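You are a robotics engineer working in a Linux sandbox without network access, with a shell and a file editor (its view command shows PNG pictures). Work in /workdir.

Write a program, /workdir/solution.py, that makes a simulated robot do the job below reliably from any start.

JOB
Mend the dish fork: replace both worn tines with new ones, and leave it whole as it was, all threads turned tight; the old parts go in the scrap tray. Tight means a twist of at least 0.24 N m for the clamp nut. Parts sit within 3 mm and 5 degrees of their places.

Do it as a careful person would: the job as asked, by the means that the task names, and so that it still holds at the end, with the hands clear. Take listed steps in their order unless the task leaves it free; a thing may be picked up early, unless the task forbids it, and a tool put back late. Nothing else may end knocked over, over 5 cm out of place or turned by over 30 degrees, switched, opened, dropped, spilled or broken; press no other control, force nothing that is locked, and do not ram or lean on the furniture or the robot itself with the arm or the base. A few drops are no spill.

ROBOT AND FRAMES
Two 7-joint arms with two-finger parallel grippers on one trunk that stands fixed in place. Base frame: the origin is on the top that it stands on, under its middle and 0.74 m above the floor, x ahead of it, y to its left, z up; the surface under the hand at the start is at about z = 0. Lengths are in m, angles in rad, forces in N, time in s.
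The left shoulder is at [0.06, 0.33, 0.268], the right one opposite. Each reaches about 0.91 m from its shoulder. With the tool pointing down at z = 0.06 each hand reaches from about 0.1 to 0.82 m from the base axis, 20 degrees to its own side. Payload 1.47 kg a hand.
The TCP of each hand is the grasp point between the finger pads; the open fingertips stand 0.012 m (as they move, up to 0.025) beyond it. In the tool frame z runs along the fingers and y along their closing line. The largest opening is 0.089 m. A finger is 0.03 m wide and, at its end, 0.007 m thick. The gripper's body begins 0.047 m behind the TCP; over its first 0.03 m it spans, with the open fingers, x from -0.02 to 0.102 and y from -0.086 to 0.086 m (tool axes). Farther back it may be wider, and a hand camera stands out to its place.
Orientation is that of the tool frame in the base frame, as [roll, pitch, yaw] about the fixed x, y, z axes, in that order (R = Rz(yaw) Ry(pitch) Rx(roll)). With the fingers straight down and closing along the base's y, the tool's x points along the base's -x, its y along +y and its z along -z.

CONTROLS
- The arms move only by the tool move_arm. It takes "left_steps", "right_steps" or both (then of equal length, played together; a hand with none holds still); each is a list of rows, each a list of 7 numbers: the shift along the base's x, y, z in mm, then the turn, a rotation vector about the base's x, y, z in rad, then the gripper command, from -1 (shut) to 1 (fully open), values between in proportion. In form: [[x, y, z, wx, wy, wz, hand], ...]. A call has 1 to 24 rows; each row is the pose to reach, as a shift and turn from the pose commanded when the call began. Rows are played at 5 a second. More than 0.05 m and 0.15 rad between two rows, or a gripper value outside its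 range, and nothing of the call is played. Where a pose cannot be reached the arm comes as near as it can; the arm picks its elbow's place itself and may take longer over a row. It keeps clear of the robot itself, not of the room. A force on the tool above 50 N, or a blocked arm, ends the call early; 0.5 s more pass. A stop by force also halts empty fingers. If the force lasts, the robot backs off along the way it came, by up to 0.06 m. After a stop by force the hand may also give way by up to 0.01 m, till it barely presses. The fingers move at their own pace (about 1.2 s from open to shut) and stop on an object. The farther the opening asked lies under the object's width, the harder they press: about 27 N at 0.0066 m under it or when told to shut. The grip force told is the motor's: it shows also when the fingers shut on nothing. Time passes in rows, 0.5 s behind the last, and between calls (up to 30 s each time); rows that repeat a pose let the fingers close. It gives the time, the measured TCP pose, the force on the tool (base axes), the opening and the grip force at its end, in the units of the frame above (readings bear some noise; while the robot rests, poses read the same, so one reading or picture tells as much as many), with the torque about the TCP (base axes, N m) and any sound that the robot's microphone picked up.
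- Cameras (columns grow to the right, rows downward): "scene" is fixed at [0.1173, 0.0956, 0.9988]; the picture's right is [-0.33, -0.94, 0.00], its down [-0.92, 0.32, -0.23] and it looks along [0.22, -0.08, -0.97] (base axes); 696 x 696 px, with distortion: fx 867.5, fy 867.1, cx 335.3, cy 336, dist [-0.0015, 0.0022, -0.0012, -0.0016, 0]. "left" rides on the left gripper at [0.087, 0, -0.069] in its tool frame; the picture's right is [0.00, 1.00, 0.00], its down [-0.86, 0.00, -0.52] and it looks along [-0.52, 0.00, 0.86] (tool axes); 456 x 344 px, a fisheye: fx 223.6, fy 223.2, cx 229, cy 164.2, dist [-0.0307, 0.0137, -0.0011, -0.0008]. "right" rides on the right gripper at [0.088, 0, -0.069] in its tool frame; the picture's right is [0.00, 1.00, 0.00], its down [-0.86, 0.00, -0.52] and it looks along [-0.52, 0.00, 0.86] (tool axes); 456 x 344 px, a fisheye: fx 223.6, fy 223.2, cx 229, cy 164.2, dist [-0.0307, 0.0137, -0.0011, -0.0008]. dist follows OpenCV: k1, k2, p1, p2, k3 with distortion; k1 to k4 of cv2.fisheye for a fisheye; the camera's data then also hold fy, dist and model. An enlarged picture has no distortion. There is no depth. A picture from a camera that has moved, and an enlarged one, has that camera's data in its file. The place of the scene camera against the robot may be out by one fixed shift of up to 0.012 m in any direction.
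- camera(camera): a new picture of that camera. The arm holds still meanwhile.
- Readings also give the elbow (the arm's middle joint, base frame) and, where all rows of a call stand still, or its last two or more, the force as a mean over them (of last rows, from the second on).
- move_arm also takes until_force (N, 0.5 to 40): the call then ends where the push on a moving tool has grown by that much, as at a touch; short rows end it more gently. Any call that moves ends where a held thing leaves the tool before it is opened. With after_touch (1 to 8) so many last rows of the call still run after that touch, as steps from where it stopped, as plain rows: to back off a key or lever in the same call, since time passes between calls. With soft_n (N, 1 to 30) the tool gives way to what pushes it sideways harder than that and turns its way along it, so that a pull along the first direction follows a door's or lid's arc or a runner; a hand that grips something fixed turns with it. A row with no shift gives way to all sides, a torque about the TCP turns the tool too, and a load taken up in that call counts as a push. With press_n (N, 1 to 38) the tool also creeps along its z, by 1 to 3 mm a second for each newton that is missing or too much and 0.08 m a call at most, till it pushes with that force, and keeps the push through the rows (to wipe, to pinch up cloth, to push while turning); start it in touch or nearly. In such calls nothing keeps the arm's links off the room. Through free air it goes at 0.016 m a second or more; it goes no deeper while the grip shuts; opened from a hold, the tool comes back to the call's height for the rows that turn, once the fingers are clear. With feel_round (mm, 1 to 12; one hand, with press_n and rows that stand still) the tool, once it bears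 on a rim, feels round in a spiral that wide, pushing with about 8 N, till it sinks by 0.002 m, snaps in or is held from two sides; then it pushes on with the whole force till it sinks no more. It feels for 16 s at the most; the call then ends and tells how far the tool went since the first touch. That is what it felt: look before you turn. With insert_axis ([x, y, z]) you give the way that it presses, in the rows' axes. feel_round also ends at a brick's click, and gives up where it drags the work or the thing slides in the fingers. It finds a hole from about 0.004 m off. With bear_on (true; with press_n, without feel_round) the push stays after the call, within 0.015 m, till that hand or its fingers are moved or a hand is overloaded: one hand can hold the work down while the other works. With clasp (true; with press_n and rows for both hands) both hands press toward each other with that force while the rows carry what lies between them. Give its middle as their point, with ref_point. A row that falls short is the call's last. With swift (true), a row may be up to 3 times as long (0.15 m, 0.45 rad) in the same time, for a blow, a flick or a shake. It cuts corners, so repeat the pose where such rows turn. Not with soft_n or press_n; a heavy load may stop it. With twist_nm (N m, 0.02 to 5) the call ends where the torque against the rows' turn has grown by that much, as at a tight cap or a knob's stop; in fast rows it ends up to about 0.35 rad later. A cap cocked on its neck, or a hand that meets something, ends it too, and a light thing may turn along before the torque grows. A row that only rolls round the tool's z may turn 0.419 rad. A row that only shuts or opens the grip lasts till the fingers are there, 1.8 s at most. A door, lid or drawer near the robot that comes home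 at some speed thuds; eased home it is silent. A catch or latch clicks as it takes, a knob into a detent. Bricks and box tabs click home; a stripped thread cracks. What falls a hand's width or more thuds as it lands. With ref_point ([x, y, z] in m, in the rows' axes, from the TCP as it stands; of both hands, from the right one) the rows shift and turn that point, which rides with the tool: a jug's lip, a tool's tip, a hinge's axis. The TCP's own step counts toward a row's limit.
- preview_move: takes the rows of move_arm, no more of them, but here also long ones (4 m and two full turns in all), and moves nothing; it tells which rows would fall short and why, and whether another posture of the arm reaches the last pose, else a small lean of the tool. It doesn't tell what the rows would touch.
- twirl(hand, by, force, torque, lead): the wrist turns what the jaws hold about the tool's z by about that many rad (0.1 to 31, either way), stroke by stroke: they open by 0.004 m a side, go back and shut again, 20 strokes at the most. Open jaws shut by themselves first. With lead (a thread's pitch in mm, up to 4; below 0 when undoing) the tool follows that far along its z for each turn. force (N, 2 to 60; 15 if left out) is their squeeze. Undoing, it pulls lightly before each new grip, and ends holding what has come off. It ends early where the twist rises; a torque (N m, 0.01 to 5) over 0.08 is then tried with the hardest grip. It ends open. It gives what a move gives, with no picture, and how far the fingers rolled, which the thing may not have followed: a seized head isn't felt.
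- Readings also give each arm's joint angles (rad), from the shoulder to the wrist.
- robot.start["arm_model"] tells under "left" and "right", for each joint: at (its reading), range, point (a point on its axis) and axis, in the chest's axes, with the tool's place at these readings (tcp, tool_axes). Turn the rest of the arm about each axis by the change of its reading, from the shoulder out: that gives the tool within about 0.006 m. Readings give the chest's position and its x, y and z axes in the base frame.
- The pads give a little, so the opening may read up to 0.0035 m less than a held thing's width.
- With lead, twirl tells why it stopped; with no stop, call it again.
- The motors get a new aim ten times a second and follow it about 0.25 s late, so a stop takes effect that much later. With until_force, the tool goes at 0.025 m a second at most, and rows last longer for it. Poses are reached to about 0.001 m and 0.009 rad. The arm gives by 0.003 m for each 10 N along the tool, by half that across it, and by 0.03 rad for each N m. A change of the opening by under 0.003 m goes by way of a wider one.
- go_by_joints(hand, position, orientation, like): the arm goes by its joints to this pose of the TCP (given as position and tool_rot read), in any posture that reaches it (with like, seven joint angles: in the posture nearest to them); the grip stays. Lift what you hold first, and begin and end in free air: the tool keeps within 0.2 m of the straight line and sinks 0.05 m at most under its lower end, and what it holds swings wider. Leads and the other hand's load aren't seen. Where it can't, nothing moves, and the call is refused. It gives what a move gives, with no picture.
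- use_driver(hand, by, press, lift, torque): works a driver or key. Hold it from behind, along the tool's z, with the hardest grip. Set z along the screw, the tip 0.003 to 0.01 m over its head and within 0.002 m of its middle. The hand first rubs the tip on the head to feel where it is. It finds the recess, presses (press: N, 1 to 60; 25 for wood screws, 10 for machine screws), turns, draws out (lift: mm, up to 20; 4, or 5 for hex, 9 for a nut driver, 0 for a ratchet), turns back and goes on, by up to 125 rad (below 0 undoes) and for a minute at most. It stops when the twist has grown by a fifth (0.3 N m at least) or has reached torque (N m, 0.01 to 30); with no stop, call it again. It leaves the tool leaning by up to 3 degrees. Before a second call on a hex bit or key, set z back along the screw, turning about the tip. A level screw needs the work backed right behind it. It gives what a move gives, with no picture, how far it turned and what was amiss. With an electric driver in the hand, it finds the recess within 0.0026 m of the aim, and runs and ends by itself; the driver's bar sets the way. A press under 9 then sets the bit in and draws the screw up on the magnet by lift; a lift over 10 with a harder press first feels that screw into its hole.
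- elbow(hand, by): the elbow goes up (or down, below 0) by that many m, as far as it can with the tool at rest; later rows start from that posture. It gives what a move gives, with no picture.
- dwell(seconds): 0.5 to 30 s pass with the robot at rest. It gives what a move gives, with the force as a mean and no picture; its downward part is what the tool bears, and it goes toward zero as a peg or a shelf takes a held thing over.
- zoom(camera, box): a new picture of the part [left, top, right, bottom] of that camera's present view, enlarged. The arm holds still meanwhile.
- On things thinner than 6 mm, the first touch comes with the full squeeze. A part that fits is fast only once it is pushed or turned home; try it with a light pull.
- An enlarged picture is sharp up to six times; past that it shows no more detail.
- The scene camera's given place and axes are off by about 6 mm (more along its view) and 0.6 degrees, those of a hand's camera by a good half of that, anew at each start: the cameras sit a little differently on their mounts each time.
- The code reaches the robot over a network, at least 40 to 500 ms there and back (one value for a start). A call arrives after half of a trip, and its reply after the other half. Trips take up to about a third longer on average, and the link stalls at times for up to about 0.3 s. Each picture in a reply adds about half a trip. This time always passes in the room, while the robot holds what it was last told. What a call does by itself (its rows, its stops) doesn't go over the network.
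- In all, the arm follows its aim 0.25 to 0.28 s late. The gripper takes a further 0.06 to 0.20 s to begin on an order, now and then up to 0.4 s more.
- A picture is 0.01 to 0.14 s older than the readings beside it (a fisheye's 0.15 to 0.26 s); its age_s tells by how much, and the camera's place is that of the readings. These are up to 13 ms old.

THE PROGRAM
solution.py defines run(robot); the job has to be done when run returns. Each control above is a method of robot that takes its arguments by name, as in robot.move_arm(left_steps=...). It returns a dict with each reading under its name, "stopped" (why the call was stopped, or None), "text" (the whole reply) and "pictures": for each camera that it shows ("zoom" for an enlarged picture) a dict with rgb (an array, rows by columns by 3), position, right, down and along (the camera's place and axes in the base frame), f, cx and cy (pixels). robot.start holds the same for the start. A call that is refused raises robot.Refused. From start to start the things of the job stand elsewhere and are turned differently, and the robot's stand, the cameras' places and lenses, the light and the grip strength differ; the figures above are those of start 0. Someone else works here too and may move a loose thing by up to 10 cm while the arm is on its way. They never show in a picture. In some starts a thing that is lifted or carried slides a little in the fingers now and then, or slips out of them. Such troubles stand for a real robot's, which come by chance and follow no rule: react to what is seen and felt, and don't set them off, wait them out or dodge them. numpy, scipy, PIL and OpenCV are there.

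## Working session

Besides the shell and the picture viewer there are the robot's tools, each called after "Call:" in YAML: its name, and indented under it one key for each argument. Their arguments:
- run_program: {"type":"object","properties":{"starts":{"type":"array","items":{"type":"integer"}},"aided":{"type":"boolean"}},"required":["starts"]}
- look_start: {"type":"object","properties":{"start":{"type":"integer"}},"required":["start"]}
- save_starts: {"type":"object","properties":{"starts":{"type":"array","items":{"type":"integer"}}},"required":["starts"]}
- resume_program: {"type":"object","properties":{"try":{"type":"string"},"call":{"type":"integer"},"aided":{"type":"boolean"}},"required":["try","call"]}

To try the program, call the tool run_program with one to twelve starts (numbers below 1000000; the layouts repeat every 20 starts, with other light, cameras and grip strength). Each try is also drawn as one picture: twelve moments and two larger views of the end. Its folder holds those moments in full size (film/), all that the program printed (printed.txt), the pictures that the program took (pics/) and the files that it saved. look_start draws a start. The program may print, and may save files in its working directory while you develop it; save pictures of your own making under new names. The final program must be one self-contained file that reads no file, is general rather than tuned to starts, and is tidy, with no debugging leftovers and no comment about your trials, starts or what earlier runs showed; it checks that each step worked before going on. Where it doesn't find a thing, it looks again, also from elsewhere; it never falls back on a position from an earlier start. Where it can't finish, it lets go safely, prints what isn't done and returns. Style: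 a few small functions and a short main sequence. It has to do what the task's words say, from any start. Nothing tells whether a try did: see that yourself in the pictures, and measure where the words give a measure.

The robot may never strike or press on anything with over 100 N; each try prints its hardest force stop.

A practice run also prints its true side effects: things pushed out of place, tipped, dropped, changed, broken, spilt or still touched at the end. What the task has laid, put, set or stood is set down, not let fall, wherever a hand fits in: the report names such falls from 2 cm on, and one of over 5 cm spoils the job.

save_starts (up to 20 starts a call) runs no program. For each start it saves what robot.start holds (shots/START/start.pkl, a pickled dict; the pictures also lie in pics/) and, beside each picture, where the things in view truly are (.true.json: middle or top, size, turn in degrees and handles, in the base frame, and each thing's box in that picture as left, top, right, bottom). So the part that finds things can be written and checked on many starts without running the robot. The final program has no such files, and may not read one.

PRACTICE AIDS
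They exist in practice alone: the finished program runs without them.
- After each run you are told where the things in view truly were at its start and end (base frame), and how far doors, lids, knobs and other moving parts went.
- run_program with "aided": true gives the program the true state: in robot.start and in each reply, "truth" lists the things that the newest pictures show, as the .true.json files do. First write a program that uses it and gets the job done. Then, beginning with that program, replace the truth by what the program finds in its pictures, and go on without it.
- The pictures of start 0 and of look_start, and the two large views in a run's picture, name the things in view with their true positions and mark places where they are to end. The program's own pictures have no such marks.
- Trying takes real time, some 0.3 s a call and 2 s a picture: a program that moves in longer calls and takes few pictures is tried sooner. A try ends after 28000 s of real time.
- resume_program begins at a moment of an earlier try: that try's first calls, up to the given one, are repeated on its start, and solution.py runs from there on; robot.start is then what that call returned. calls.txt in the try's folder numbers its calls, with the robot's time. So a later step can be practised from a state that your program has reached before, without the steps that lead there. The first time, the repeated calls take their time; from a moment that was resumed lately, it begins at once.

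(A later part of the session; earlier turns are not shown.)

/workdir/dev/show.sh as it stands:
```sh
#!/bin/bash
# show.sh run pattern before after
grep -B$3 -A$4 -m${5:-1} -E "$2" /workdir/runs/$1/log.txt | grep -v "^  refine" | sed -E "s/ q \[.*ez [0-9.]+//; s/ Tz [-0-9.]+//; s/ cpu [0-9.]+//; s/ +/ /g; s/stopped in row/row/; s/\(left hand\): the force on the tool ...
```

```bash
cd /workdir; grep -h "press_n" runs/02[3-6]_*/log.txt | sed -E "s/.* F (\[[^]]*\]).*press_n': ([0-9]+).*/\2 \1/" | sort | awk '{printf "%s | ", $0} END {print ""}'; echo; grep -n -iE "above 50|50 N|blocked|overload" runs/026_start308/log.txt | cut -c1-300; dev/show.sh 026_start308 "TROUBLE 53" 22 30 1 190
```

```text
22 [-0.3, -1.3, -0.1] | 22 [-0.3, 0.4, 0.4] | 22 [-0.4, 0.2, 2.1] | 22 [-0.5, 0.3, 0.9] | 22 [-0.5, 0.8, 1.4] | 22 [-0.9, 1.6, 0.9] | 22 [-1.1, 0.7, 0.1] | 22 [-1.1, 1.0, 2.7] | 22 [-1.2, 1.1, 0.1] | 22 [-10.2, 5.0, 22.7] | 22 [-10.7, 8.0, 22.9] | 22 [-11.8, 4.8, 21.8] | 22 [-2.2, 10.2, 19.6] | 22 [-3.3, 11.9, 20.2] | 22 [-3.8, 8.5, 18.9] | 22 [-4.0, 9.8, 19.7] | 22 [-4.2, 8.3, 21.5] | 22 [-4.3, 5.0, 21.2] | 22 [-4.3, 7.8, 22.5] | 22 [-4.5, 10.0, 19.5] | 22 [-4.6, 9.0, 21.8] | 22 [-4.7, 11.5, 19.0] | 22 [-4.8, 10.2, 20.2] | 22 [-4.8, 10.6, 18.7] | 22 [-5.0, 11.5, 21.2] | 22 [-5.0, 8.4, 22.2] | 22 [-5.1, 10.7, 21.6] | 22 [-5.3, 11.1, 21.0] | 22 [-5.3, 6.7, 21.2] | 22 [-5.4, 8.0, 19.0] | 22 [-5.5, 10.7, 21.1] | 22 [-5.6, 10.7, 21.0] | 22 [-5.6, 13.6, 23.4] | 22 [-5.6, 6.9, 19.8] | 22 [-5.6, 7.1, 23.1] | 22 [-5.7, 10.2, 21.1] | 22 [-5.7, 12.0, 20.6] | 22 [-5.7, 9.1, 22.8] | 22 [-5.8, 10.3, 20.5] | 22 [-5.8, 10.4, 20.8] | 22 [-5.8, 10.5, 20.7] | 22 [-5.8, 11.0, 21.1] | 22 [-5.8, 11.4, 20.8] | 22 [-5.8, 11.4, 21.9] | 22 [-5.8, 9.8, 22.2] | 22 [-5.9, 11.7, 22.0] | 22 [-6.0, 13.6, 21.4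] | 22 [-6.1, 10.8, 21.7] | 22 [-6.1, 10.9, 20.7] | 22 [-6.2, 11.2, 23.3] | 22 [-6.2, 11.8, 20.4] | 22 [-6.2, 11.8, 24.4] | 22 [-6.2, 9.8, 18.0] | 22 [-6.3, 12.2, 20.2] | 22 [-6.3, 13.5, 22.1] | 22 [-6.4, 11.5, 21.9] | 22 [-6.5, 8.9, 22.7] | 22 [-6.6, 10.1, 21.4] | 22 [-6.6, 11.5, 21.4] | 22 [-6.6, 11.9, 20.7] | 22 [-6.7, 11.1, 23.8] | 22 [-6.8, 10.7, 21.2] | 22 [-6.8, 10.9, 20.2] | 22 [-7.0, 8.1, 20.4] | 22 [-7.1, 12.2, 20.3] | 22 [-7.1, 8.2, 21.0] | 22 [-7.2, 12.4, 19.8] | 22 [-7.2, 8.9, 21.1] | 22 [-7.5, 13.4, 21.5] | 22 [-7.6, 15.4, 20.7] | 22 [-7.6, 9.0, 19.9] | 22 [-7.9, 14.6, 21.7] | 22 [-8.0, 14.9, 22.1] | 22 [-8.5, 7.0, 23.5] | 22 [-8.6, 12.3, 23.0] | 22 [-9.1, 8.3, 23.4] | 22 [-9.8, 11.7, 22.8] | 22 [0.4, -0.5, -1.7] | 22 [0.5, -0.1, 1.2] | 22 [0.7, 0.0, 1.4] | 22 [0.7, 0.6, 0.8] | 22 [1.0, -0.4, -1.1] | 8 [-0.2, -1.6, 0.5] | 8 [-0.2, 0.5, 0.6] | 8 [-0.2, 1.6, 6.9] | 8 [-0.4, -1.0, 0.2] | 8 [-0.4, 0.0, -0.2] | 8 [-0.5, 0.2, 1.0] | 8 [-0.5, 1.5, 6.4] | 8 [-0.6, 0.3, 0.8] | 8 [-0.7, 0.9, 0.8] | 8 [-0.8, -0.1, 0.5] | 8 [-0.9, 0.6, 6.7] | 8 [-0.9, 2.0, 8.3] | 8 [-1.0, 0.1, 8.4] | 8 [-1.0, 0.4, -0.1] | 8 [-1.0, 3.0, 7.9] | 8 [-1.1, 1.2, -0.4] | 8 [-1.2, 5.6, 8.0] | 8 [-1.5, 2.5, 7.0] | 8 [-1.8, 1.8, 8.4] | 8 [-1.9, 4.6, 7.8] | 8 [-2.1, -0.4, 7.9] | 8 [-2.1, 1.3, 6.8] | 8 [-2.3, -2.3, 6.7] | 8 [-2.3, 4.3, 8.9] | 8 [-4.0, 1.0, 6.2] | 8 [-4.0, 4.6, 6.7] | 8 [-5.4, -2.9, 7.3] | 8 [-7.0, 2.1, 8.5] | 8 [-8.1, -2.6, 7.5] | 8 [0.0, -0.5, -0.8] | 8 [0.2, -1.3, 1.0] | 8 [0.5, -0.3, 0.3] | 8 [0.6, -0.3, -0.2] | 8 [0.6, -0.7, 0.1] | 8 [0.6, 0.1, 0.2] | 8 [0.7, 0.0, 0.5] | 8 [0.8, -0.2, 0.3] | 8 [1.1, -1.1, 0.7] | 8 [8.4, -10.1, 4.0] | 

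302:  fit 50 NEW_TINE (322.2,200.2,45.0 yaw 90.6 up [ 0. -0.  1.]) share 0.89 d [ 0.17  0.03 -0.   -0.   -0.    0.44] cpu 0.4
314:    #253 643s move l [236.4 -81.9  24.7] rot -0.002 0.000 -1.562 o 0.2 g 23 F [0.2, 0.4, -0.1] Tz 0.05 q [0.8, 0.3, 0.4, 2.3, -0.2, 0.5, -0.2] ez 0.53  ['stops so far: 1, the hardest at 50 N', 'stopped in row 1 (left hand): the force on the tool passed its limit at 50 N (the readings are from af
315:    #254 645s move l [236.6 -82.1  25.1] rot -0.001 0.000 -1.562 o 88.4 g 0 F [0.8, -0.5, 0.0] Tz -0.01 q [0.8, 0.3, 0.4, 2.3, -0.2, 0.5, -0.2] ez 0.53  ['stops so far: 1, the hardest at 50 N']
317:    #257 648s move l [235.4 -82.7  54.6] rot -0.001 -0.002 -1.562 o 88.4 g 0 F [0.3, 0.3, 0.1] Tz 0.0 q [0.7, 0.2, 0.4, 2.3, -0.2, 0.6, -0.3] ez 0.54 {'until_force': 15} ['stops so far: 1, the hardest at 50 N']
320:    #258 649s move l [235.5 -81.5 139.8] rot -0.001 0.000 -1.562 o 88.4 g 0 F [0.6, -0.3, -0.2] Tz 0.03 q [0.7, 0.0, 0.5, 2.3, -0.0, 0.8, -0.4] ez 0.56  ['stops so far: 1, the hardest at 50 N']
321:    #259 652s move l [161.5 -80.4 210.3] rot 0.002 -0.001 -2.738 o 88.4 g 0 F [1.1, -0.3, 0.1] Tz 0.0 q [0.8, -0.2, 0.5, 2.2, 0.1, 1.0, -1.5] ez 0.56  ['stops so far: 1, the hardest at 50 N']
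322:    #260 653s elbo l [161.5 -80.4 210.1] rot 0.002 -0.001 -2.736 o 88.4 g 0 F [0.3, -0.2, 0.7] Tz -0.02 q [0.8, -0.2, 0.5, 2.2, 0.1, 1.0, -1.5] ez 0.57 {'by': 0.3} ['left hand out of reach, approached as far as the arm can: row 1', 'stops so far: 1, the hardest at 50 N']
323:    #262 657s move l [ 260.  -140.5  208.9] rot -0.004 0.000 -1.171 o 88.4 g 0 F [-0.2, -1.2, 0.0] Tz 0.03 q [0.7, 0.2, 0.5, 1.9, -0.1, 1.1, 0.1] ez 0.55  ['stops so far: 1, the hardest at 50 N']
324:    #263 658s elbo l [ 259.9 -140.4  208.9] rot -0.004 0.000 -1.171 o 88.4 g 0 F [1.2, -0.1, 0.7] Tz 0.01 q [0.7, 0.2, 0.5, 1.9, -0.1, 1.1, 0.1] ez 0.55 {'by': 0.3} ['left hand out of reach, approached as far as the arm can: row 1', 'stops so far: 1, the hardest at 50 N']
325:    #265 662s move l [300.8 -59.6 210.6] rot 0.001 -0.003 0.407 o 88.4 g 0 F [-0.6, -0.9, 1.3] Tz 0.02 q [0.7, -0.0, 0.3, 2.1, 0.0, 1.0, 1.4] ez 0.56  ['stops so far: 1, the hardest at 50 N']
326:    #267 666s move l [ 220.2 -120.8  209.3] rot -0.002 0.005 -1.951 o 88.4 g 0 F [-0.4, -1.2, -0.3] Tz 0.02 q [0.8, 0.1, 0.5, 2.0, -0.0, 1.1, -0.7] ez 0.56  ['stops so far: 1, the hardest at 50 N']
341:    #269 684s move l [ 174.  -150.6  139. ] rot -0.002 0.000 -1.443 o 88.4 g 0 F [-0.8, 0.2, -0.4] Tz 0.01 q [0.9, 0.2, 0.5, 2.1, -0.1, 0.9, -0.0] ez 0.54  ['stops so far: 1, the hardest at 50 N']
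342:    #270 685s elbo l [ 174.1 -150.6  139.2] rot -0.002 0.000 -1.443 o 88.4 g 0 F [-0.2, 0.4, -1.2] Tz 0.0 q [0.9, 0.2, 0.5, 2.1, -0.1, 0.9, -0.0] ez 0.54 {'by': 0.3} ['left hand out of reach, approached as far as the arm can: row 1', 'stops so far: 1, the hardest at 50 N']
343:    #271 686s move l [ 174.6 -152.    78.8] rot 0.002 -0.002 -1.443 o 88.4 g 0 F [-0.5, 1.1, 0.2] Tz 0.04 q [0.9, 0.3, 0.5, 2.1, -0.2, 0.7, 0.0] ez 0.53  ['stops so far: 1, the hardest at 50 N']
346:    #273 688s move l [ 175.4 -150.6   58.4] rot 0.002 -0.004 -1.443 o 88.4 g 0 F [0.1, 0.2, 0.0] Tz -0.02 q [0.9, 0.4, 0.4, 2.1, -0.2, 0.7, 0.1] ez 0.52 {'until_force': 12} ['stops so far: 1, the hardest at 50 N']
347:    #274 691s move l [ 174.7 -149.2   18.2] rot 0.002 -0.004 -1.443 o 88.4 g 0 F [-0.3, 0.1, 0.9] Tz 0.0 q [1.0, 0.5, 0.4, 2.1, -0.3, 0.6, 0.1] ez 0.51 {'until_force': 5} ['stops so far: 1, the hardest at 50 N']
348:    #275 693s move l [ 174.6 -149.1   18. ] rot 0.002 -0.004 -1.443 o 76.0 g 28 F [-0.7, 0.7, 1.0] Tz -0.04 q [1.0, 0.5, 0.4, 2.2, -0.3, 0.6, 0.1] ez 0.51  ['stops so far: 1, the hardest at 50 N']
350:    #276 696s move l [ 174.1 -151.3   46.2] rot 0.002 -0.004 -1.443 o 76.0 g 28 F [0.1, -0.2, -0.5] Tz 0.02 q [1.0, 0.4, 0.4, 2.1, -0.2, 0.6, 0.1] ez 0.52  ['stops so far: 1, the hardest at 50 N']
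352:    #277 698s move l [ 175.9 -149.5  139.8] rot 0.002 -0.002 -1.443 o 76.0 g 28 F [0.2, -0.2, -0.5] Tz 0.01 q [0.9, 0.2, 0.5, 2.1, -0.1, 0.9, -0.0] ez 0.55  ['stops so far: 1, the hardest at 50 N']
353:    #278 704s move l [427.3 219.9 136.8] rot -0.002 -0.005 -1.513 o 76.0 g 28 F [-0.3, 0.1, -1.5] Tz 0.0 q [0.3, -0.2, -0.0, 2.5, 0.0, 0.8, -1.2] ez 0.56  ['stops so far: 1, the hardest at 50 N']
354:    #279 708s move l [334.1 461.4 137. ] rot 0.001 -0.005 -1.566 o 76.0 g 28 F [0.6, 0.1, -0.6] Tz -0.02 q [-0.0, -0.5, -0.4, 2.7, -0.2, 0.9, -1.8] ez 0.55  ['stops so far: 1, the hardest at 50 N']
355:    #280 710s move l [333.5 462.   45.7] rot -0.001 -0.002 -1.567 o 76.0 g 28 F [0.8, -0.4, -0.9] Tz 0.02 q [0.0, -0.2, -0.5, 2.8, -0.2, 0.5, -1.9] ez 0.57  ['stops so far: 1, the hardest at 50 N']
358:    #282 713s move l [337.  461.5  27.1] rot -0.001 -0.002 -1.567 o 76.0 g 28 F [0.2, -0.6, -1.0] Tz -0.02 q [0.1, -0.1, -0.5, 2.8, -0.1, 0.4, -1.9] ez 0.56 {'until_force': 12} ['stops so far: 1, the hardest at 50 N']
359:    #283 714s move l [337.  461.4  27.1] rot -0.001 -0.002 -1.567 o 76.0 g 28 F [0.4, 0.7, -0.4] Tz -0.05 q [0.1, -0.1, -0.5, 2.8, -0.1, 0.4, -1.9] ez 0.56 {'until_force': 12} ['stops so far: 1, the hardest at 50 N']
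360:    #284 715s move l [337.  461.4  27.1] rot -0.001 -0.002 -1.567 o 76.0 g 28 F [-0.7, 0.5, -1.5] Tz -0.02 q [0.1, -0.1, -0.5, 2.8, -0.1, 0.4, -1.9] ez 0.56 {'until_force': 12} ['stops so far: 1, the hardest at 50 N']
361:    #285 716s move l [335.7 460.4  26.9] rot 0.006 -0.009 -1.567 o 76.0 g 28 F [0.2, -0.2, -1.3] Tz 0.0 q [0.1, -0.1, -0.5, 2.8, -0.1, 0.4, -2.0] ez 0.57 {'until_force': 12} ['stops so far: 1, the hardest at 50 N']
362:    #286 717s move l [335.7 460.5  26.9] rot 0.006 -0.009 -1.567 o 76.0 g 28 F [-0.3, -0.9, -0.2] Tz 0.0 q [0.1, -0.1, -0.5, 2.8, -0.1, 0.4, -2.0] ez 0.57 {'until_force': 12} ['stops so far: 1, the hardest at 50 N']
363:    #287 719s move l [336.  462.   18.2] rot 0.004 -0.009 -1.567 o 76.0 g 27 F [-0.6, -0.7, 1.0] Tz 0.01 q [0.1, -0.0, -0.5, 2.8, -0.0, 0.3, -2.0] ez 0.56 {'until_force': 4.0} ['stops so far: 1, the hardest at 50 N', 'stopped in row 6 (left hand): the force on the tool changed ']
365:    #288 720s move l [335.4 461.4  18.2] rot 0.004 -0.009 -1.567 o 87.0 g 0 F [0.4, 0.2, 0.7] Tz 0.01 q [0.1, -0.0, -0.5, 2.8, -0.0, 0.3, -2.0] ez 0.56  ['stops so far: 1, the hardest at 50 N']
366:    #289 722s move l [335.8 463.3  77.8] rot 0.004 -0.007 -1.567 o 87.0 g 0 F [-0.3, -0.5, 0.1] Tz 0.01 q [-0.0, -0.3, -0.5, 2.8, -0.2, 0.6, -1.9] ez 0.56  ['stops so far: 1, the hardest at 50 N']
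368:    #291 724s move l [333.4 463.2 139. ] rot 0.004 -0.007 -1.567 o 87.0 g 0 F [-0.1, 0.0, -0.5] Tz 0.01 q [-0.0, -0.5, -0.4, 2.7, -0.2, 0.9, -1.8] ez 0.55  ['stops so far: 1, the hardest at 50 N']
369:    #292 730s move l [336.3 459.1 138.3] rot -0.002 0.002 1.454 o 87.0 g 0 F [0.2, -0.2, -0.2] Tz -0.03 q [-0.6, -0.4, 0.1, 2.7, 0.1, 0.8, 1.0] ez 0.56  ['stops so far: 1, the hardest at 50 N']
370:    #293 731s move l [336.5 458.5 139.7] rot -0.000 0.002 1.576 o 87.0 g 0 F [-0.7, 0.0, 0.3] Tz 0.02 q [-0.6, -0.4, 0.1, 2.7, 0.1, 0.8, 1.1] ez 0.55  ['stops so far: 1, the hardest at 50 N']
371:    #294 732s move l [335.9 459.2  76.9] rot -0.000 0.003 1.576 o 87.0 g 0 F [-0.2, -0.2, -0.1] Tz 0.02 q [-0.6, -0.3, 0.2, 2.8, 0.1, 0.6, 1.1] ez 0.57  ['stops so far: 1, the hardest at 50 N']
374:    #296 736s move l [335.9 458.8  39.7] rot -0.000 0.002 1.576 o 87.0 g 0 F [-0.1, 0.1, 0.0] Tz 0.01 q [-0.6, -0.1, 0.2, 2.8, 0.1, 0.4, 1.1] ez 0.56 {'until_force': 12} ['stops so far: 1, the hardest at 50 N']
375:    #297 736s move l [335.9 458.8  38.3] rot -0.000 0.002 1.576 o 87.0 g 0 F [-0.6, 0.0, -0.1] Tz -0.01 q [-0.6, -0.1, 0.2, 2.8, 0.1, 0.4, 1.1] ez 0.56 {'until_force': 12} ['stops so far: 1, the hardest at 50 N']
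376:    #298 738s move l [335.6 459.6  38.3] rot -0.001 0.001 1.567 o 87.0 g 0 F [0.2, -0.1, 1.2] Tz 0.01 q [-0.6, -0.1, 0.2, 2.8, 0.1, 0.4, 1.1] ez 0.56 {'until_force': 12} ['stops so far: 1, the hardest at 50 N']
377:    #299 740s move l [336.1 460.2  17.8] rot -0.001 0.003 1.567 o 87.0 g 0 F [-0.2, 0.4, -0.5] Tz -0.02 q [-0.6, -0.0, 0.2, 2.8, 0.0, 0.3, 1.1] ez 0.56 {'until_force': 5} ['stops so far: 1, the hardest at 50 N']
378:    #300 741s move l [336.  460.2  17.9] rot -0.003 0.001 1.567 o 75.8 g 28 F [-0.6, 0.3, 0.9] Tz -0.01 q [-0.6, -0.0, 0.2, 2.8, 0.0, 0.3, 1.1] ez 0.56  ['stops so far: 1, the hardest at 50 N']
379:    #301 744s move l [336.8 460.3  46.4] rot -0.003 0.001 1.567 o 75.8 g 28 F [-0.1, 0.0, -1.0] Tz 0.0 q [-0.6, -0.2, 0.2, 2.8, 0.1, 0.5, 1.1] ez 0.56  ['stops so far: 1, the hardest at 50 N']
381:    #302 746s move l [334.6 459.9 139.5] rot -0.003 0.001 1.567 o 75.8 g 28 F [-0.5, -0.8, 0.0] Tz -0.01 q [-0.6, -0.5, 0.1, 2.7, 0.1, 0.9, 1.1] ez 0.55  ['stops so far: 1, the hardest at 50 N']
382:    #303 749s move l [295.7 201.5 140. ] rot -0.003 0.003 1.567 o 75.8 g 27 F [0.2, -0.4, 0.1] Tz 0.01 q [-0.1, -0.7, 0.6, 2.8, 0.5, 1.0, 1.7] ez 0.52  ['stops so far: 1, the hardest at 50 N']
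383:    #304 750s elbo l [295.8 201.5 139.8] rot -0.001 0.001 1.567 o 75.8 g 28 F [0.0, -0.9, -1.9] Tz -0.01 q [0.1, -0.6, 0.4, 2.8, 0.3, 0.9, 1.8] ez 0.53 {'by': 0.3} ['left hand out of reach, approached as far as the arm can: row 1', 'stops so far: 1, the hardest at 50 N']
384:    #305 751s move l [296.8 199.6 120. ] rot -0.003 0.003 1.567 o 75.8 g 28 F [0.3, 0.1, -0.8] Tz -0.01 q [0.1, -0.6, 0.4, 2.9, 0.3, 0.8, 1.8] ez 0.54  ['stops so far: 1, the hardest at 50 N']
387:    #307 754s move l [297.1 201.1 100.1] rot -0.001 0.002 1.576 o 75.8 g 28 F [-1.4, -0.3, -0.7] Tz 0.02 q [0.1, -0.5, 0.4, 2.9, 0.3, 0.8, 1.8] ez 0.54 {'until_force': 12} ['stops so far: 1, the hardest at 50 N']
388:    #308 755s move l [296.3 200.5  99.9] rot -0.001 0.002 1.576 o 75.8 g 28 F [-0.1, -0.4, -0.3] Tz -0.01 q [0.1, -0.5, 0.4, 2.9, 0.3, 0.8, 1.8] ez 0.55 {'until_force': 12} ['stops so far: 1, the hardest at 50 N']
389:    #309 758s move l [295.4 201.4  80.8] rot -0.001 0.002 1.576 o 75.8 g 27 F [0.3, 0.6, -1.3] Tz -0.01 q [0.1, -0.5, 0.4, 2.9, 0.3, 0.7, 1.8] ez 0.55 {'until_force': 4.0} ['stops so far: 1, the hardest at 50 N', 'stopped in row 13 (left hand): the force on the tool changed']
390:    #310 760s move l [296.7 200.8 100.1] rot -0.007 -0.004 1.567 o 75.8 g 28 F [0.4, -0.7, -1.2] Tz -0.01 q [0.1, -0.5, 0.4, 2.9, 0.3, 0.8, 1.8] ez 0.54 {'until_force': 12} ['stops so far: 1, the hardest at 50 N']
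391:    #311 762s move l [296.9 200.8  97.5] rot -0.006 -0.004 1.569 o 75.8 g 27 F [0.8, 0.1, -0.7] Tz 0.01 q [0.1, -0.5, 0.4, 2.9, 0.3, 0.7, 1.8] ez 0.55 {'until_force': 4.0} ['stops so far: 1, the hardest at 50 N', 'stopped in row 4 (left hand): the force on the tool changed ']
392:    #312 763s move l [296.1 200.8 101.5] rot -0.001 0.002 1.578 o 75.8 g 27 F [-0.4, 0.4, -1.6] Tz -0.04 q [0.1, -0.5, 0.4, 2.9, 0.3, 0.8, 1.8] ez 0.55 {'until_force': 12} ['stops so far: 1, the hardest at 50 N']
393:    #313 764s move l [296.  200.8 101.4] rot -0.001 0.002 1.576 o 75.8 g 27 F [0.2, 0.0, -1.0] Tz 0.01 q [0.1, -0.5, 0.4, 2.9, 0.3, 0.8, 1.8] ez 0.55 {'until_force': 12} ['stops so far: 1, the hardest at 50 N']
394:    #314 765s move l [296.  202.3 101.2] rot 0.001 0.002 1.578 o 75.8 g 28 F [0.8, -0.3, -1.4] Tz 0.02 q [0.1, -0.5, 0.4, 2.9, 0.3, 0.8, 1.8] ez 0.55 {'until_force': 12} ['stops so far: 1, the hardest at 50 N']
395:    #315 766s move l [296.  202.3 101.9] rot -0.000 0.002 1.569 o 75.8 g 28 F [0.0, 0.0, -1.4] Tz 0.02 q [0.1, -0.5, 0.4, 2.9, 0.3, 0.8, 1.8] ez 0.54 {'until_force': 12} ['stops so far: 1, the hardest at 50 N']
396:    #316 767s move l [296.5 201.4 101.4] rot 0.000 0.002 1.567 o 75.8 g 27 F [-0.1, 0.5, -0.4] Tz 0.02 q [0.1, -0.5, 0.4, 2.9, 0.3, 0.8, 1.8] ez 0.54 {'until_force': 12} ['stops so far: 1, the hardest at 50 N']
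397:    #317 771s move l [296.1 201.1  75.2] rot 0.001 0.003 1.569 o 75.8 g 28 F [-0.1, 0.9, 0.1] Tz 0.01 q [0.1, -0.4, 0.5, 2.9, 0.3, 0.6, 1.8] ez 0.56 {'until_force': 4.0} ['stops so far: 1, the hardest at 50 N', 'stopped in row 15 (left hand): the force on the tool changed']
399:    #318 773s move l [295.6 201.9  75. ] rot 0.001 0.003 1.569 o 88.6 g 0 F [0.3, 0.4, 0.6] Tz -0.01 q [0.1, -0.4, 0.4, 2.9, 0.3, 0.6, 1.8] ez 0.55  ['stops so far: 1, the hardest at 50 N']
400:    #319 774s move l [295.9 201.5 137. ] rot -0.002 0.003 1.569 o 88.6 g 0 F [-0.5, 0.2, 0.4] Tz -0.01 q [0.1, -0.6, 0.4, 2.8, 0.3, 0.9, 1.8] ez 0.53  ['stops so far: 1, the hardest at 50 N']
< truncated lines 60-90 >
..., -0.3] Tz -0.02 q [0.5, 0.0, 0.4, 2.5, -0.0, 0.6, 0.9] ez 0.56 {'until_force': 12} ['stops so far: 1, the hardest at 50 N']
446:    #356 994s move l [294.6  19.6  51.8] rot 0.000 0.003 0.002 o 71.8 g 0 F [-1.1, -0.2, 0.0] Tz -0.01 q [0.5, 0.1, 0.4, 2.5, -0.1, 0.5, 1.0] ez 0.55 {'until_force': 5} ['stops so far: 1, the hardest at 50 N']
447:    #357 996s move l [294.7  19.3  52.2] rot -0.002 0.002 0.002 o 55.3 g 28 F [0.3, 0.6, 0.8] Tz -0.01 q [0.5, 0.1, 0.4, 2.5, -0.1, 0.5, 1.0] ez 0.55  ['stops so far: 1, the hardest at 50 N']
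448:    #358 998s move l [294.9  21.   80.4] rot -0.002 0.002 0.002 o 55.3 g 27 F [1.1, -0.2, -0.8] Tz 0.04 q [0.5, -0.0, 0.4, 2.5, 0.0, 0.6, 0.9] ez 0.56  ['stops so far: 1, the hardest at 50 N']
450:    #359 1000s move l [293.5  21.2 163.7] rot -0.002 0.003 0.002 o 55.3 g 28 F [-0.2, 0.2, 0.3] Tz -0.02 q [0.6, -0.2, 0.4, 2.4, 0.1, 0.9, 0.8] ez 0.56  ['stops so far: 1, the hardest at 50 N']
451:    #360 1002s move l [293.9 199.7 166.8] rot 0.002 0.005 0.010 o 55.3 g 28 F [0.7, 0.3, -0.2] Tz 0.05 q [0.4, -0.7, 0.1, 2.8, 0.0, 1.0, 0.5] ez 0.53  ['stops so far: 1, the hardest at 50 N']
452:    #361 1004s move l [295.9 199.1 159.7] rot -0.006 0.000 0.009 o 55.3 g 28 F [-0.6, -0.2, -0.4] Tz 0.03 q [0.4, -0.6, 0.1, 2.8, 0.1, 1.0, 0.5] ez 0.53  ['stops so far: 1, the hardest at 50 N']
455:    #363 1006s move l [296.6 200.2 140.3] rot -0.004 0.003 0.000 o 55.3 g 28 F [-0.7, -0.2, -0.6] Tz -0.01 q [0.4, -0.6, 0.1, 2.8, 0.1, 0.9, 0.5] ez 0.54 {'until_force': 12} ['stops so far: 1, the hardest at 50 N']
456:    #364 1010s move l [297.6 199.4 109.4] rot -0.002 0.005 0.000 o 55.3 g 27 F [0.7, 0.4, 1.3] Tz -0.01 q [0.4, -0.5, 0.1, 2.9, 0.1, 0.8, 0.5] ez 0.55 {'until_force': 4.0} ['stops so far: 1, the hardest at 50 N', 'stopped in row 18 (left hand): the force on the tool changed']
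457:    #365 1016s move l [295.6 200.1  89.3] rot -0.002 -0.005 -0.007 o 55.3 g 28 F [0.5, -0.1, 1.2] Tz 0.06 q [0.4, -0.5, 0.1, 2.9, 0.1, 0.7, 0.5] ez 0.55 {'press_n': 22, 'feel_round': 3} ['the left tool went since the first touch: [-0.0024, 0.0008, -0.0194]', 'heard: snap', 'stops so far: 1, the 
458:    #366 1017s move l [295.7 200.   90.4] rot -0.002 -0.005 -0.007 o 55.3 g 28 F [0.1, -0.3, 1.3] Tz -0.01 q [0.4, -0.5, 0.1, 2.9, 0.1, 0.7, 0.5] ez 0.55  ['heard: pop', 'stops so far: 1, the hardest at 50 N']
460:    #367 1018s move l [295.7 200.   90.3] rot -0.002 -0.005 -0.007 o 72.3 g 0 F [0.3, -0.5, -0.4] Tz 0.0 q [0.4, -0.5, 0.1, 2.9, 0.1, 0.7, 0.5] ez 0.55  ['stops so far: 1, the hardest at 50 N']
461:    #368 1020s move l [295.9 199.4 149.6] rot -0.002 -0.005 -0.007 o 72.3 g 0 F [-0.3, 0.2, 0.1] Tz 0.0 q [0.4, -0.6, 0.1, 2.8, 0.1, 0.9, 0.5] ez 0.53  ['stops so far: 1, the hardest at 50 N']
464:    #372 1023s move l [295.6 200.  180. ] rot -0.004 -0.005 -0.007 o 72.3 g 0 F [-0.3, 0.0, -0.5] Tz 0.0 q [0.4, -0.7, 0.1, 2.8, 0.1, 1.0, 0.5] ez 0.53 {'until_force': 15} ['stops so far: 1, the hardest at 50 N']
466:    #373 1025s move l [296.1 200.2 150.3] rot 0.001 -0.001 -0.007 o 72.3 g 0 F [0.3, 0.1, -0.4] Tz -0.02 q [0.4, -0.6, 0.1, 2.8, 0.1, 0.9, 0.4] ez 0.54  ['stops so far: 1, the hardest at 50 N']
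469:    #375 1028s move l [295.8 201.  108.9] rot 0.001 -0.001 -0.007 o 72.3 g 0 F [0.4, -0.6, 0.2] Tz 0.0 q [0.4, -0.5, 0.1, 2.9, 0.1, 0.8, 0.4] ez 0.55 {'until_force': 12} ['stops so far: 1, the hardest at 50 N']
470:    #376 1029s move l [295.4 199.4 108.8] rot 0.001 -0.001 -0.007 o 72.3 g 0 F [0.3, 0.3, -1.0] Tz 0.04 q [0.4, -0.5, 0.1, 2.9, 0.1, 0.8, 0.5] ez 0.55 {'until_force': 12} ['stops so far: 1, the hardest at 50 N']
471:    #377 1030s move l [295.4 199.5 108.8] rot 0.001 -0.001 -0.007 o 72.3 g 0 F [0.2, 0.0, 0.2] Tz 0.02 q [0.4, -0.5, 0.1, 2.9, 0.1, 0.8, 0.5] ez 0.55 {'until_force': 12} ['stops so far: 1, the hardest at 50 N']
472:    #378 1031s move l [295.7 200.9 109.8] rot 0.001 -0.001 -0.007 o 72.3 g 0 F [0.2, -0.3, 0.7] Tz 0.02 q [0.4, -0.5, 0.1, 2.9, 0.1, 0.8, 0.4] ez 0.55 {'until_force': 12} ['stops so far: 1, the hardest at 50 N']
473:    #379 1032s move l [296.2 200.  109.8] rot 0.001 -0.001 -0.007 o 72.3 g 0 F [0.5, -0.2, -0.6] Tz -0.03 q [0.4, -0.5, 0.1, 2.9, 0.1, 0.8, 0.4] ez 0.55 {'until_force': 12} ['stops so far: 1, the hardest at 50 N']
474:    #380 1034s move l [294.5 200.7  89.7] rot 0.001 -0.001 -0.007 o 72.3 g 0 F [0.0, -0.2, -0.1] Tz 0.0 q [0.4, -0.5, 0.1, 2.9, 0.1, 0.7, 0.4] ez 0.55 {'until_force': 5} ['stops so far: 1, the hardest at 50 N']
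475:    #381 1036s move l [294.5 200.5  89.7] rot 0.001 -0.001 -0.007 o 55.1 g 28 F [0.3, -0.2, 0.8] Tz 0.0 q [0.4, -0.5, 0.1, 2.9, 0.1, 0.7, 0.4] ez 0.55  ['stops so far: 1, the hardest at 50 N']
476:    #382 1038s move l [294.  201.7 118.3] rot 0.001 -0.001 -0.007 o 55.1 g 27 F [-0.2, 0.2, 0.1] Tz 0.03 q [0.4, -0.6, 0.1, 2.9, 0.1, 0.8, 0.4] ez 0.54  ['stops so far: 1, the hardest at 50 N']
478:    #383 1040s move l [293.1 199.9 163.3] rot -0.000 -0.002 0.002 o 55.1 g 28 F [-0.3, -0.6, -1.0] Tz 0.04 q [0.4, -0.7, 0.1, 2.8, 0.1, 1.0, 0.5] ez 0.53  ['stops so far: 1, the hardest at 50 N']
481:    #385 1042s move l [294.5 200.3 138.4] rot -0.000 -0.002 0.002 o 55.1 g 26 F [0.0, -0.4, -0.5] Tz 0.02 q [0.4, -0.6, 0.1, 2.9, 0.1, 0.9, 0.5] ez 0.54 {'until_force': 12} ['stops so far: 1, the hardest at 50 N']
482:    #386 1044s move l [295.3 199.1 139.6] rot -0.000 -0.002 0.002 o 55.1 g 28 F [-0.1, -0.4, -0.3] Tz -0.02 q [0.4, -0.6, 0.1, 2.8, 0.1, 0.9, 0.5] ez 0.54 {'until_force': 12} ['stops so far: 1, the hardest at 50 N']
483:    #387 1045s move l [294.7 200.3 139.2] rot -0.000 -0.002 0.002 o 55.1 g 27 F [0.6, -0.3, -1.0] Tz -0.02 q [0.4, -0.6, 0.1, 2.9, 0.1, 0.9, 0.5] ez 0.53 {'until_force': 12} ['stops so far: 1, the hardest at 50 N']
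484:    #388 1050s move l [295.3 199.9  90.2] rot -0.000 -0.002 0.002 o 55.1 g 28 F [-0.1, -0.2, 0.0] Tz -0.04 q [0.4, -0.5, 0.1, 2.9, 0.1, 0.7, 0.5] ez 0.55 {'until_force': 4.0} ['stops so far: 1, the hardest at 50 N']
485:    #389 1051s move l [294.8 200.   89.7] rot -0.000 -0.002 0.002 o 55.1 g 27 F [0.1, 0.3, -0.4] Tz -0.01 q [0.4, -0.5, 0.1, 2.9, 0.1, 0.7, 0.5] ez 0.55 {'until_force': 4.0} ['stops so far: 1, the hardest at 50 N', 'stopped in row 3 (left hand): the force on the tool changed ']
486:    #390 1053s move l [294.8 199.8  88.5] rot 0.004 0.003 0.000 o 55.1 g 27 F [-1.1, 1.0, 2.7] Tz 0.03 q [0.4, -0.5, 0.1, 2.9, 0.1, 0.7, 0.5] ez 0.55 {'press_n': 22, 'feel_round': 3} ['the left tool went since the first touch: [-0.0004, -0.0002, -0.0008]', 'heard: snap', 'stops so far: 1, the ha
487:    #391 1054s move l [294.2 199.6  89.6] rot 0.004 0.003 0.000 o 55.1 g 27 F [0.7, -0.1, 0.4] Tz 0.03 q [0.4, -0.5, 0.1, 2.9, 0.1, 0.7, 0.5] ez 0.55  ['heard: pop', 'stops so far: 1, the hardest at 50 N']
489:    #392 1056s move l [294.2 199.7  89.5] rot 0.004 0.003 0.000 o 72.6 g 0 F [0.3, -0.5, 0.0] Tz 0.0 q [0.4, -0.5, 0.1, 2.9, 0.1, 0.7, 0.5] ez 0.55  ['stops so far: 1, the hardest at 50 N']
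490:    #393 1058s move l [294.7 199.5 151.7] rot 0.004 0.003 0.000 o 72.6 g 0 F [0.2, 0.6, 0.0] Tz 0.0 q [0.4, -0.6, 0.1, 2.8, 0.1, 1.0, 0.5] ez 0.54  ['stops so far: 1, the hardest at 50 N']
493:    #397 1060s move l [294.8 200.7 180.7] rot 0.004 0.002 0.000 o 72.6 g 0 F [-0.3, -0.2, -0.2] Tz 0.01 q [0.4, -0.7, 0.1, 2.8, 0.1, 1.1, 0.4] ez 0.53 {'until_force': 15} ['stops so far: 1, the hardest at 50 N']
495:    #398 1062s move l [294.  199.7 148.1] rot 0.004 0.003 0.000 o 72.6 g 0 F [0.2, 0.8, 0.1] Tz -0.02 q [0.4, -0.6, 0.1, 2.8, 0.1, 0.9, 0.4] ez 0.54  ['stops so far: 1, the hardest at 50 N']
498:    #400 1065s move l [295.4 200.5 109.3] rot -0.002 0.000 0.000 o 72.6 g 0 F [-0.2, -0.1, -0.1] Tz 0.0 q [0.4, -0.5, 0.1, 2.9, 0.1, 0.8, 0.4] ez 0.55 {'until_force': 12} ['stops so far: 1, the hardest at 50 N']
499:    #401 1066s move l [295.4 200.6  89.3] rot -0.002 0.000 0.001 o 72.6 g 0 F [-0.5, -0.8, -0.2] Tz 0.02 q [0.4, -0.5, 0.1, 2.9, 0.1, 0.7, 0.4] ez 0.55 {'until_force': 5} ['stops so far: 1, the hardest at 50 N']
500:    #402 1068s move l [295.4 200.4  89.5] rot -0.002 0.000 0.001 o 55.3 g 27 F [0.4, -0.2, 0.3] Tz 0.02 q [0.4, -0.5, 0.1, 2.9, 0.1, 0.7, 0.4] ez 0.55  ['stops so far: 1, the hardest at 50 N']
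501:    #403 1071s move l [295.6 200.2 117.3] rot -0.004 0.000 0.001 o 55.3 g 28 F [0.0, 0.7, -0.4] Tz 0.03 q [0.4, -0.6, 0.1, 2.9, 0.1, 0.8, 0.4] ez 0.54  ['stops so far: 1, the hardest at 50 N']
503:    #404 1072s move l [296.8 200.2 159.3] rot -0.002 0.000 0.000 o 55.3 g 28 F [-0.1, -0.1, 0.5] Tz 0.0 q [0.4, -0.6, 0.1, 2.8, 0.1, 1.0, 0.4] ez 0.53  ['stops so far: 1, the hardest at 50 N']
506:    #406 1075s move l [295.7 199.  142. ] rot -0.002 0.000 0.000 o 55.3 g 28 F [-0.3, 0.2, -0.4] Tz 0.0 q [0.4, -0.6, 0.1, 2.8, 0.1, 0.9, 0.4] ez 0.54 {'until_force': 12} ['stops so far: 1, the hardest at 50 N']
507:    #407 1076s move l [296.8 199.8 142.8] rot -0.004 0.000 0.001 o 55.3 g 28 F [0.6, -0.8, -1.5] Tz 0.03 q [0.4, -0.6, 0.1, 2.8, 0.1, 0.9, 0.4] ez 0.54 {'until_force': 12} ['stops so far: 1, the hardest at 50 N']
508:    #408 1077s move l [295.9 200.7 142.8] rot -0.002 0.000 0.001 o 55.3 g 28 F [0.5, -0.1, -0.7] Tz 0.05 q [0.4, -0.6, 0.1, 2.8, 0.1, 0.9, 0.4] ez 0.54 {'until_force': 12} ['stops so far: 1, the hardest at 50 N']
509:    #409 1078s move l [296.6 199.6 143.6] rot -0.002 0.000 0.000 o 55.3 g 28 F [1.0, 0.9, 0.3] Tz 0.04 q [0.4, -0.6, 0.1, 2.8, 0.1, 0.9, 0.4] ez 0.54 {'until_force': 12} ['stops so far: 1, the hardest at 50 N']
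510:    #410 1079s move l [296.7 201.2 143.4] rot -0.002 0.000 0.001 o 55.3 g 28 F [-0.2, 0.0, 0.0] Tz -0.01 q [0.4, -0.6, 0.1, 2.8, 0.1, 0.9, 0.4] ez 0.54 {'until_force': 12} ['stops so far: 1, the hardest at 50 N']
511:    #411 1084s move l [296.  199.9  97.1] rot -0.004 0.000 0.000 o 55.3 g 28 F [0.3, -1.1, -0.3] Tz -0.04 q [0.4, -0.5, 0.1, 2.9, 0.1, 0.7, 0.4] ez 0.55 {'until_force': 4.0} ['stops so far: 1, the hardest at 50 N']
512:    #412 1086s move l [296.3 200.   95.4] rot -0.004 0.000 0.000 o 55.3 g 28 F [0.3, -0.2, 0.5] Tz -0.04 q [0.4, -0.5, 0.1, 2.9, 0.1, 0.7, 0.4] ez 0.55 {'until_force': 4.0} ['stops so far: 1, the hardest at 50 N', 'stopped in row 3 (left hand): the force on the tool changed ']
513:    #413 1088s move l [295.8 200.1  91.6] rot -0.011 0.002 0.001 o 55.3 g 27 F [0.4, -0.5, -1.7] Tz -0.05 q [0.4, -0.5, 0.1, 2.9, 0.1, 0.7, 0.4] ez 0.55 {'press_n': 22, 'feel_round': 3} ['the left tool went since the first touch: [-0.0008, 0.0006, -0.0009]', 'heard: snap', 'stops so far: 1, the 
514:    #414 1089s move l [295.9 200.1  91.6] rot -0.009 0.005 0.000 o 55.3 g 28 F [-7.6, 1.4, 7.5] Tz 0.02 q [0.4, -0.5, 0.1, 2.9, 0.1, 0.7, 0.4] ez 0.55  ['stops so far: 1, the hardest at 50 N']
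516:    #415 1090s move l [295.9 200.1  91.5] rot -0.009 0.005 0.000 o 72.3 g 0 F [-0.1, 1.0, -0.2] Tz 0.0 q [0.4, -0.5, 0.1, 2.9, 0.1, 0.7, 0.4] ez 0.55  ['stops so far: 1, the hardest at 50 N']
517:    #416 1092s move l [295.7 201.5 151.4] rot -0.009 0.001 0.002 o 72.3 g 0 F [0.5, -0.1, 0.6] Tz -0.01 q [0.4, -0.6, 0.1, 2.8, 0.1, 0.9, 0.4] ez 0.53  ['stops so far: 1, the hardest at 50 N']
520:    #418 1095s move l [296.  200.8 290.9] rot -0.009 0.001 0.002 o 72.3 g 0 F [-0.9, -0.7, -0.3] Tz 0.02 q [0.4, -0.7, 0.1, 2.5, 0.1, 1.4, 0.4] ez 0.52  ['stops so far: 1, the hardest at 50 N']
 #239 617s [322.8 271.1 112.8] rot 0.004 -0.002 -1.573 o 20.1 g 28 F [1.0, -0.3, -0.9] 
 fit 48 NEW_TINE (323.0,201.3,86.3 yaw 90.0 up [-0. -0.01 1. ]) share 0.98 d [ 0.05 -0.18 0.52 0. -0. -0.03]
 fit 49 NEW_TINE (323.0,201.3,86.2 yaw 90.0 up [ 0. -0. 1.]) share 0.98 d [ 0.04 -0.14 0.46 0.27 0.02 -0.02]
 #241 620s [321.4 270.1 93.7] rot 0.002 -0.002 -1.564 o 20.1 g 28 F [-0.2, -1.7, -1.4] {'until_force': 12} 
 #242 623s [321.3 269.8 72.2] rot 0.002 -0.002 -1.564 o 20.1 g 28 F [0.2, -0.5, 1.2] {'until_force': 4.0} ['row 13 touch']
 down new tine short 0.7
 #243 624s [321.3 269.8 72.2] rot 0.002 -0.002 -1.564 o 33.2 g 0 F [0.4, -0.2, 0.1] 
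 #244 626s [321.5 269.6 133.1] rot 0.002 -0.002 -1.564 o 33.2 g 0 F [0.1, 0.3, -0.2] 
 fit 50 NEW_TINE (322.2,200.2,45.0 yaw 90.6 up [ 0. -0. 1.]) share 0.89 d [ 0.17 0.03 -0. -0. -0. 0.44]
 fit 51 NEW_TINE (320.4,379.4,45.0 yaw -89.5 up [ 0. -0. 1.]) share 0.56 d [-1.15 1.29 -0. 0. 0. 0.38]
OK new tine 0.5 0.4
fit clamp plate [sim 626 real 1128]
 #246 629s [321. 269.5 138.4] rot 0.002 -0.002 -1.564 o 33.2 g 0 F [-0.4, -0.4, -0.1] 
 #247 632s [235.6 -81.1 137.8] rot -0.001 0.002 -1.564 o 88.9 g 0 F [0.1, -0.1, -0.4] 
 #248 634s [236.4 -82.8 78. ] rot -0.001 0.002 -1.564 o 88.9 g 0 F [0.0, 0.3, -0.3] 
 fit 52 PLATE (236.3,-80.2,-0.0 yaw 90.5 up [-0. -0. 1.]) share 1.00 d [-0.15 0.04 0. 0. -0. -0.01]
close_on clamp plate [sim 634 real 1139]
 #250 637s [237.4 -79.3 38.6] rot -0.001 0.002 -1.564 o 88.9 g 0 F [0.4, -0.1, 0.5] {'until_force': 12} 
 #251 638s [236.6 -80.2 38.7] rot -0.001 0.002 -1.564 o 88.9 g 0 F [-0.5, 0.6, -0.2] {'until_force': 12} 
 #252 640s [236.7 -80.2 18. ] rot -0.001 0.002 -1.562 o 88.9 g 0 F [-0.3, -0.2, -0.1] {'until_force': 5} 
 #253 643s [236.4 -81.9 24.7] rot -0.002 0 -1.562 o 0.2 g 23 F [0.2, 0.4, -0.1] [, 'row 1 (left hand): the force on the tool passed its limit at 50 N (the readings are from after the stop); 
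 #254 645s [236.6 -82.1 25.1] rot -0.001 0 -1.562 o 88.4 g 0 F [0.8, -0.5, 0.0] []
TROUBLE 53 the fingers missed the clamp plate
 #257 648s [235.4 -82.7 54.6] rot -0.001 -0.002 -1.562 o 88.4 g 0 F [0.3, 0.3, 0.1] {'until_force': 15} []
fit clamp plate [sim 648 real 1160]
search clamp plate [sim 648 real 1160]
 #258 649s [235.5 -81.5 139.8] rot -0.001 0 -1.562 o 88.4 g 0 F [0.6, -0.3, -0.2] []
 #259 652s [161.5 -80.4 210.3] rot 0.002 -0.001 -2.738 o 88.4 g 0 F [1.1, -0.3, 0.1] []
 #260 653s elbo l [161.5 -80.4 210.1] rot 0.002 -0.001 -2.736 o 88.4 g 0 F [0.3, -0.2, 0.7] {'by': 0.3} ['left hand out of reach, approached as far as the arm can: row 1', ]
 #262 657s [ 260. -140.5 208.9] rot -0.004 0 -1.171 o 88.4 g 0 F [-0.2, -1.2, 0.0] []
 #263 658s elbo l [ 259.9 -140.4 208.9] rot -0.004 0 -1.171 o 88.4 g 0 F [1.2, -0.1, 0.7] {'by': 0.3} ['left hand out of reach, approached as far as the arm can: row 1', ]
 #265 662s [300.8 -59.6 210.6] rot 0.001 -0.003 0.407 o 88.4 g 0 F [-0.6, -0.9, 1.3] []
 #267 666s [ 220.2 -120.8 209.3] rot -0.002 0.005 -1.951 o 88.4 g 0 F [-0.4, -1.2, -0.3] []
scan 54 close PLATE [ 175. -151. 5.]
FOUND 54 [ 175. -151. 5.] tilt 0 s0.95
 #269 684s [ 174. -150.6 139. ] rot -0.002 0 -1.443 o 88.4 g 0 F [-0.8, 0.2, -0.4] []
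 #270 685s elbo l [ 174.1 -150.6 139.2] rot -0.002 0 -1.443 o 88.4 g 0 F [-0.2, 0.4, -1.2] {'by': 0.3} ['left hand out of reach, approached as far as the arm can: row 1', ]
 #271 686s [ 174.6 -152. 78.8] rot 0.002 -0.002 -1.443 o 88.4 g 0 F [-0.5, 1.1, 0.2] []
 fit 55 PLATE (175.2,-150.7,0.0 yaw 97.2 up [0. 0. 1.]) share 0.97 d [-0.02 0.27 0. 0. 0. -0.06]
close_on clamp plate [sim 686 real 1222]
 #273 688s [ 175.4 -150.6 58.4] rot 0.002 -0.004 -1.443 o 88.4 g 0 F [0.1, 0.2, 0.0] {'until_force': 12} []
```

```bash
cd /workdir; dev/show.sh 026_start314 "TROUBLE 65" 34 16 1 200
```

```text
 #235 755s [ 279.1 -160.1 209.4] rot 0.004 0 -1.831 o 89.0 g 0 F [0.2, -0.3, 0.3] 
scan 61 close HOOD [297. -78. 29.]
FOUND 61 [297. -78. 28.] tilt 0 s0.68
 #237 774s [298.2 -77.4 137.7] rot 0.004 0.004 -0.168 o 71.5 g 0 F [0.6, 0.3, -0.5] 
 #238 775s [297.4 -79. 112.7] rot 0.002 -0.002 -0.164 o 71.5 g 0 F [-0.6, 1.1, 0.1] 
 fit 62 HOOD (297.3,-78.1,0.5 yaw 80.7 up [ 0. -0. 1.]) share 1.00 d [-0.17 -0.29 0. 0. 0. 0.03]
close_on hood [sim 775 real 1368]
 #240 778s [297. -78.9 74.4] rot 0.002 -0.002 -0.164 o 71.5 g 0 F [-0.4, -0.3, 0.1] {'until_force': 12} 
 #241 780s [297.3 -78.3 52.8] rot 0.002 -0.002 -0.164 o 71.5 g 0 F [0.6, 0.6, -0.4] {'until_force': 5} 
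 #242 782s [297.2 -78.2 52.8] rot 0.002 -0.002 -0.164 o 55.5 g 22 F [0.2, -0.3, 1.1] 
 #243 784s [296.6 -78.5 80.6] rot 0.001 -0.002 -0.164 o 55.5 g 21 F [0.1, -0.4, -0.6] 
set_down hood [sim 784 real 1378]
 #244 786s [297.6 -78.6 166.6] rot 0.002 -0.002 -0.164 o 55.5 g 21 F [0.2, 0.5, -0.1] 
 #245 788s [295.6 101.1 166.2] rot 0.004 -0.004 0.002 o 55.5 g 22 F [-0.9, -0.5, -0.1] 
 #246 789s [294.7 99.9 159.5] rot -0.004 0.004 0.002 o 55.5 g 22 F [0.2, -0.2, -0.5] 
 fit 63 HOOD (294.5,99.6,106.8 yaw 90.2 up [-0. 0.01 1. ]) share 0.90 d [ 0.02 -0.17 -0.41 0. 0. 0.02]
 fit 64 HOOD (294.4,99.5,106.7 yaw 90.2 up [-0. 0.01 1. ]) share 0.91 d [-0.08 -0.25 -0.44 -0.12 0.11 0.02]
 #248 792s [295.6 101. 140.1] rot -0.002 0.004 0.002 o 55.5 g 21 F [-0.6, 0.3, -1.4] {'until_force': 12} 
 #249 793s [296.2 100.3 140.3] rot -0.002 -0.004 -0.004 o 55.5 g 22 F [0.4, 0.0, -1.4] {'until_force': 12} 
 #250 798s [296.3 99.9 94.5] rot -0.002 -0.002 -0.004 o 55.5 g 22 F [-1.6, 0.2, 0.4] {'until_force': 4.0} ['row 24 touch']
 #251 800s [295.7 99.9 93.5] rot 0 -0.004 -0.002 o 55.5 g 22 F [1.0, -0.4, -1.1] {'press_n': 22, 'feel_round': 3} ['the left tool went since the first touch: [06, 0.0, 08]', 'heard: snap', 'row 7 (lef
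 #252 801s [295.7 99.9 93.5] rot 0 -0.004 -0.002 o 55.5 g 21 F [0.6, 0.5, 0.0] 
TROUBLE 65 the hood stopped 4 mm short of its place
 #255 803s [295.4 99.7 123.2] rot 0 -0.004 -0.002 o 55.5 g 22 F [0.5, 0.9, -0.8] {'until_force': 15} ['heard: pop']
fit hood [sim 803 real 1422]
set_down hood [sim 803 real 1422]
 #256 804s [295.2 100. 159.5] rot 0 -0.004 -0.002 o 55.5 g 21 F [0.2, 0.4, -0.1] 
 fit 66 HOOD (295.5,99.9,103.3 yaw 89.9 up [ 0. -0. 1.]) share 0.88 d [ 0. 0.01 -3.5 0. 0. -0.09]
 fit 67 HOOD (295.3,99.9,103.2 yaw 89.9 up [0. 0. 1.]) share 0.90 d [-0.19 -0.02 -3.55 -0.04 0.22 -0.08]
 #258 807s [296. 100.4 143.4] rot 0 -0.004 -0.002 o 55.5 g 22 F [-0.4, 0.1, -0.4] {'until_force': 12} 
 #259 812s [296.2 99.9 96.1] rot 0.002 0 -0.002 o 55.5 g 22 F [-1.4, 0.7, -0.7] {'until_force': 4.0} 
 #260 814s [295.7 100. 93.4] rot -0.001 -0.002 -0.002 o 55.5 g 22 F [-2.4, -1.9, -2.0] {'until_force': 4.0} ['heard: snap', 'row 3 touch ']
 down hood short 0.2
 #261 815s [297.6 100.8 94.6] rot -0.001 -0.002 -0.002 o 72.3 g 0 F [0.6, -0.8, 1.0] 
 #262 817s [294.8 100.4 154.6] rot -0.001 -0.002 -0.002 o 72.3 g 0 F [-0.2, -0.1, 0.9] 
 fit 68 HOOD (295.4,99.9,37.0 yaw 89.9 up [ 0. -0. 1.]) share 0.96 d [-0.66 -0.24 -0. 0. 0. -0.17]
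OK hood 0.7 0.2
 #264 819s [294.6 101.4 293. ] rot -0.001 -0.002 -0.002 o 72.3 g 0 F [0.2, 0.4, -0.3] 
END sim 819 real 1451
```

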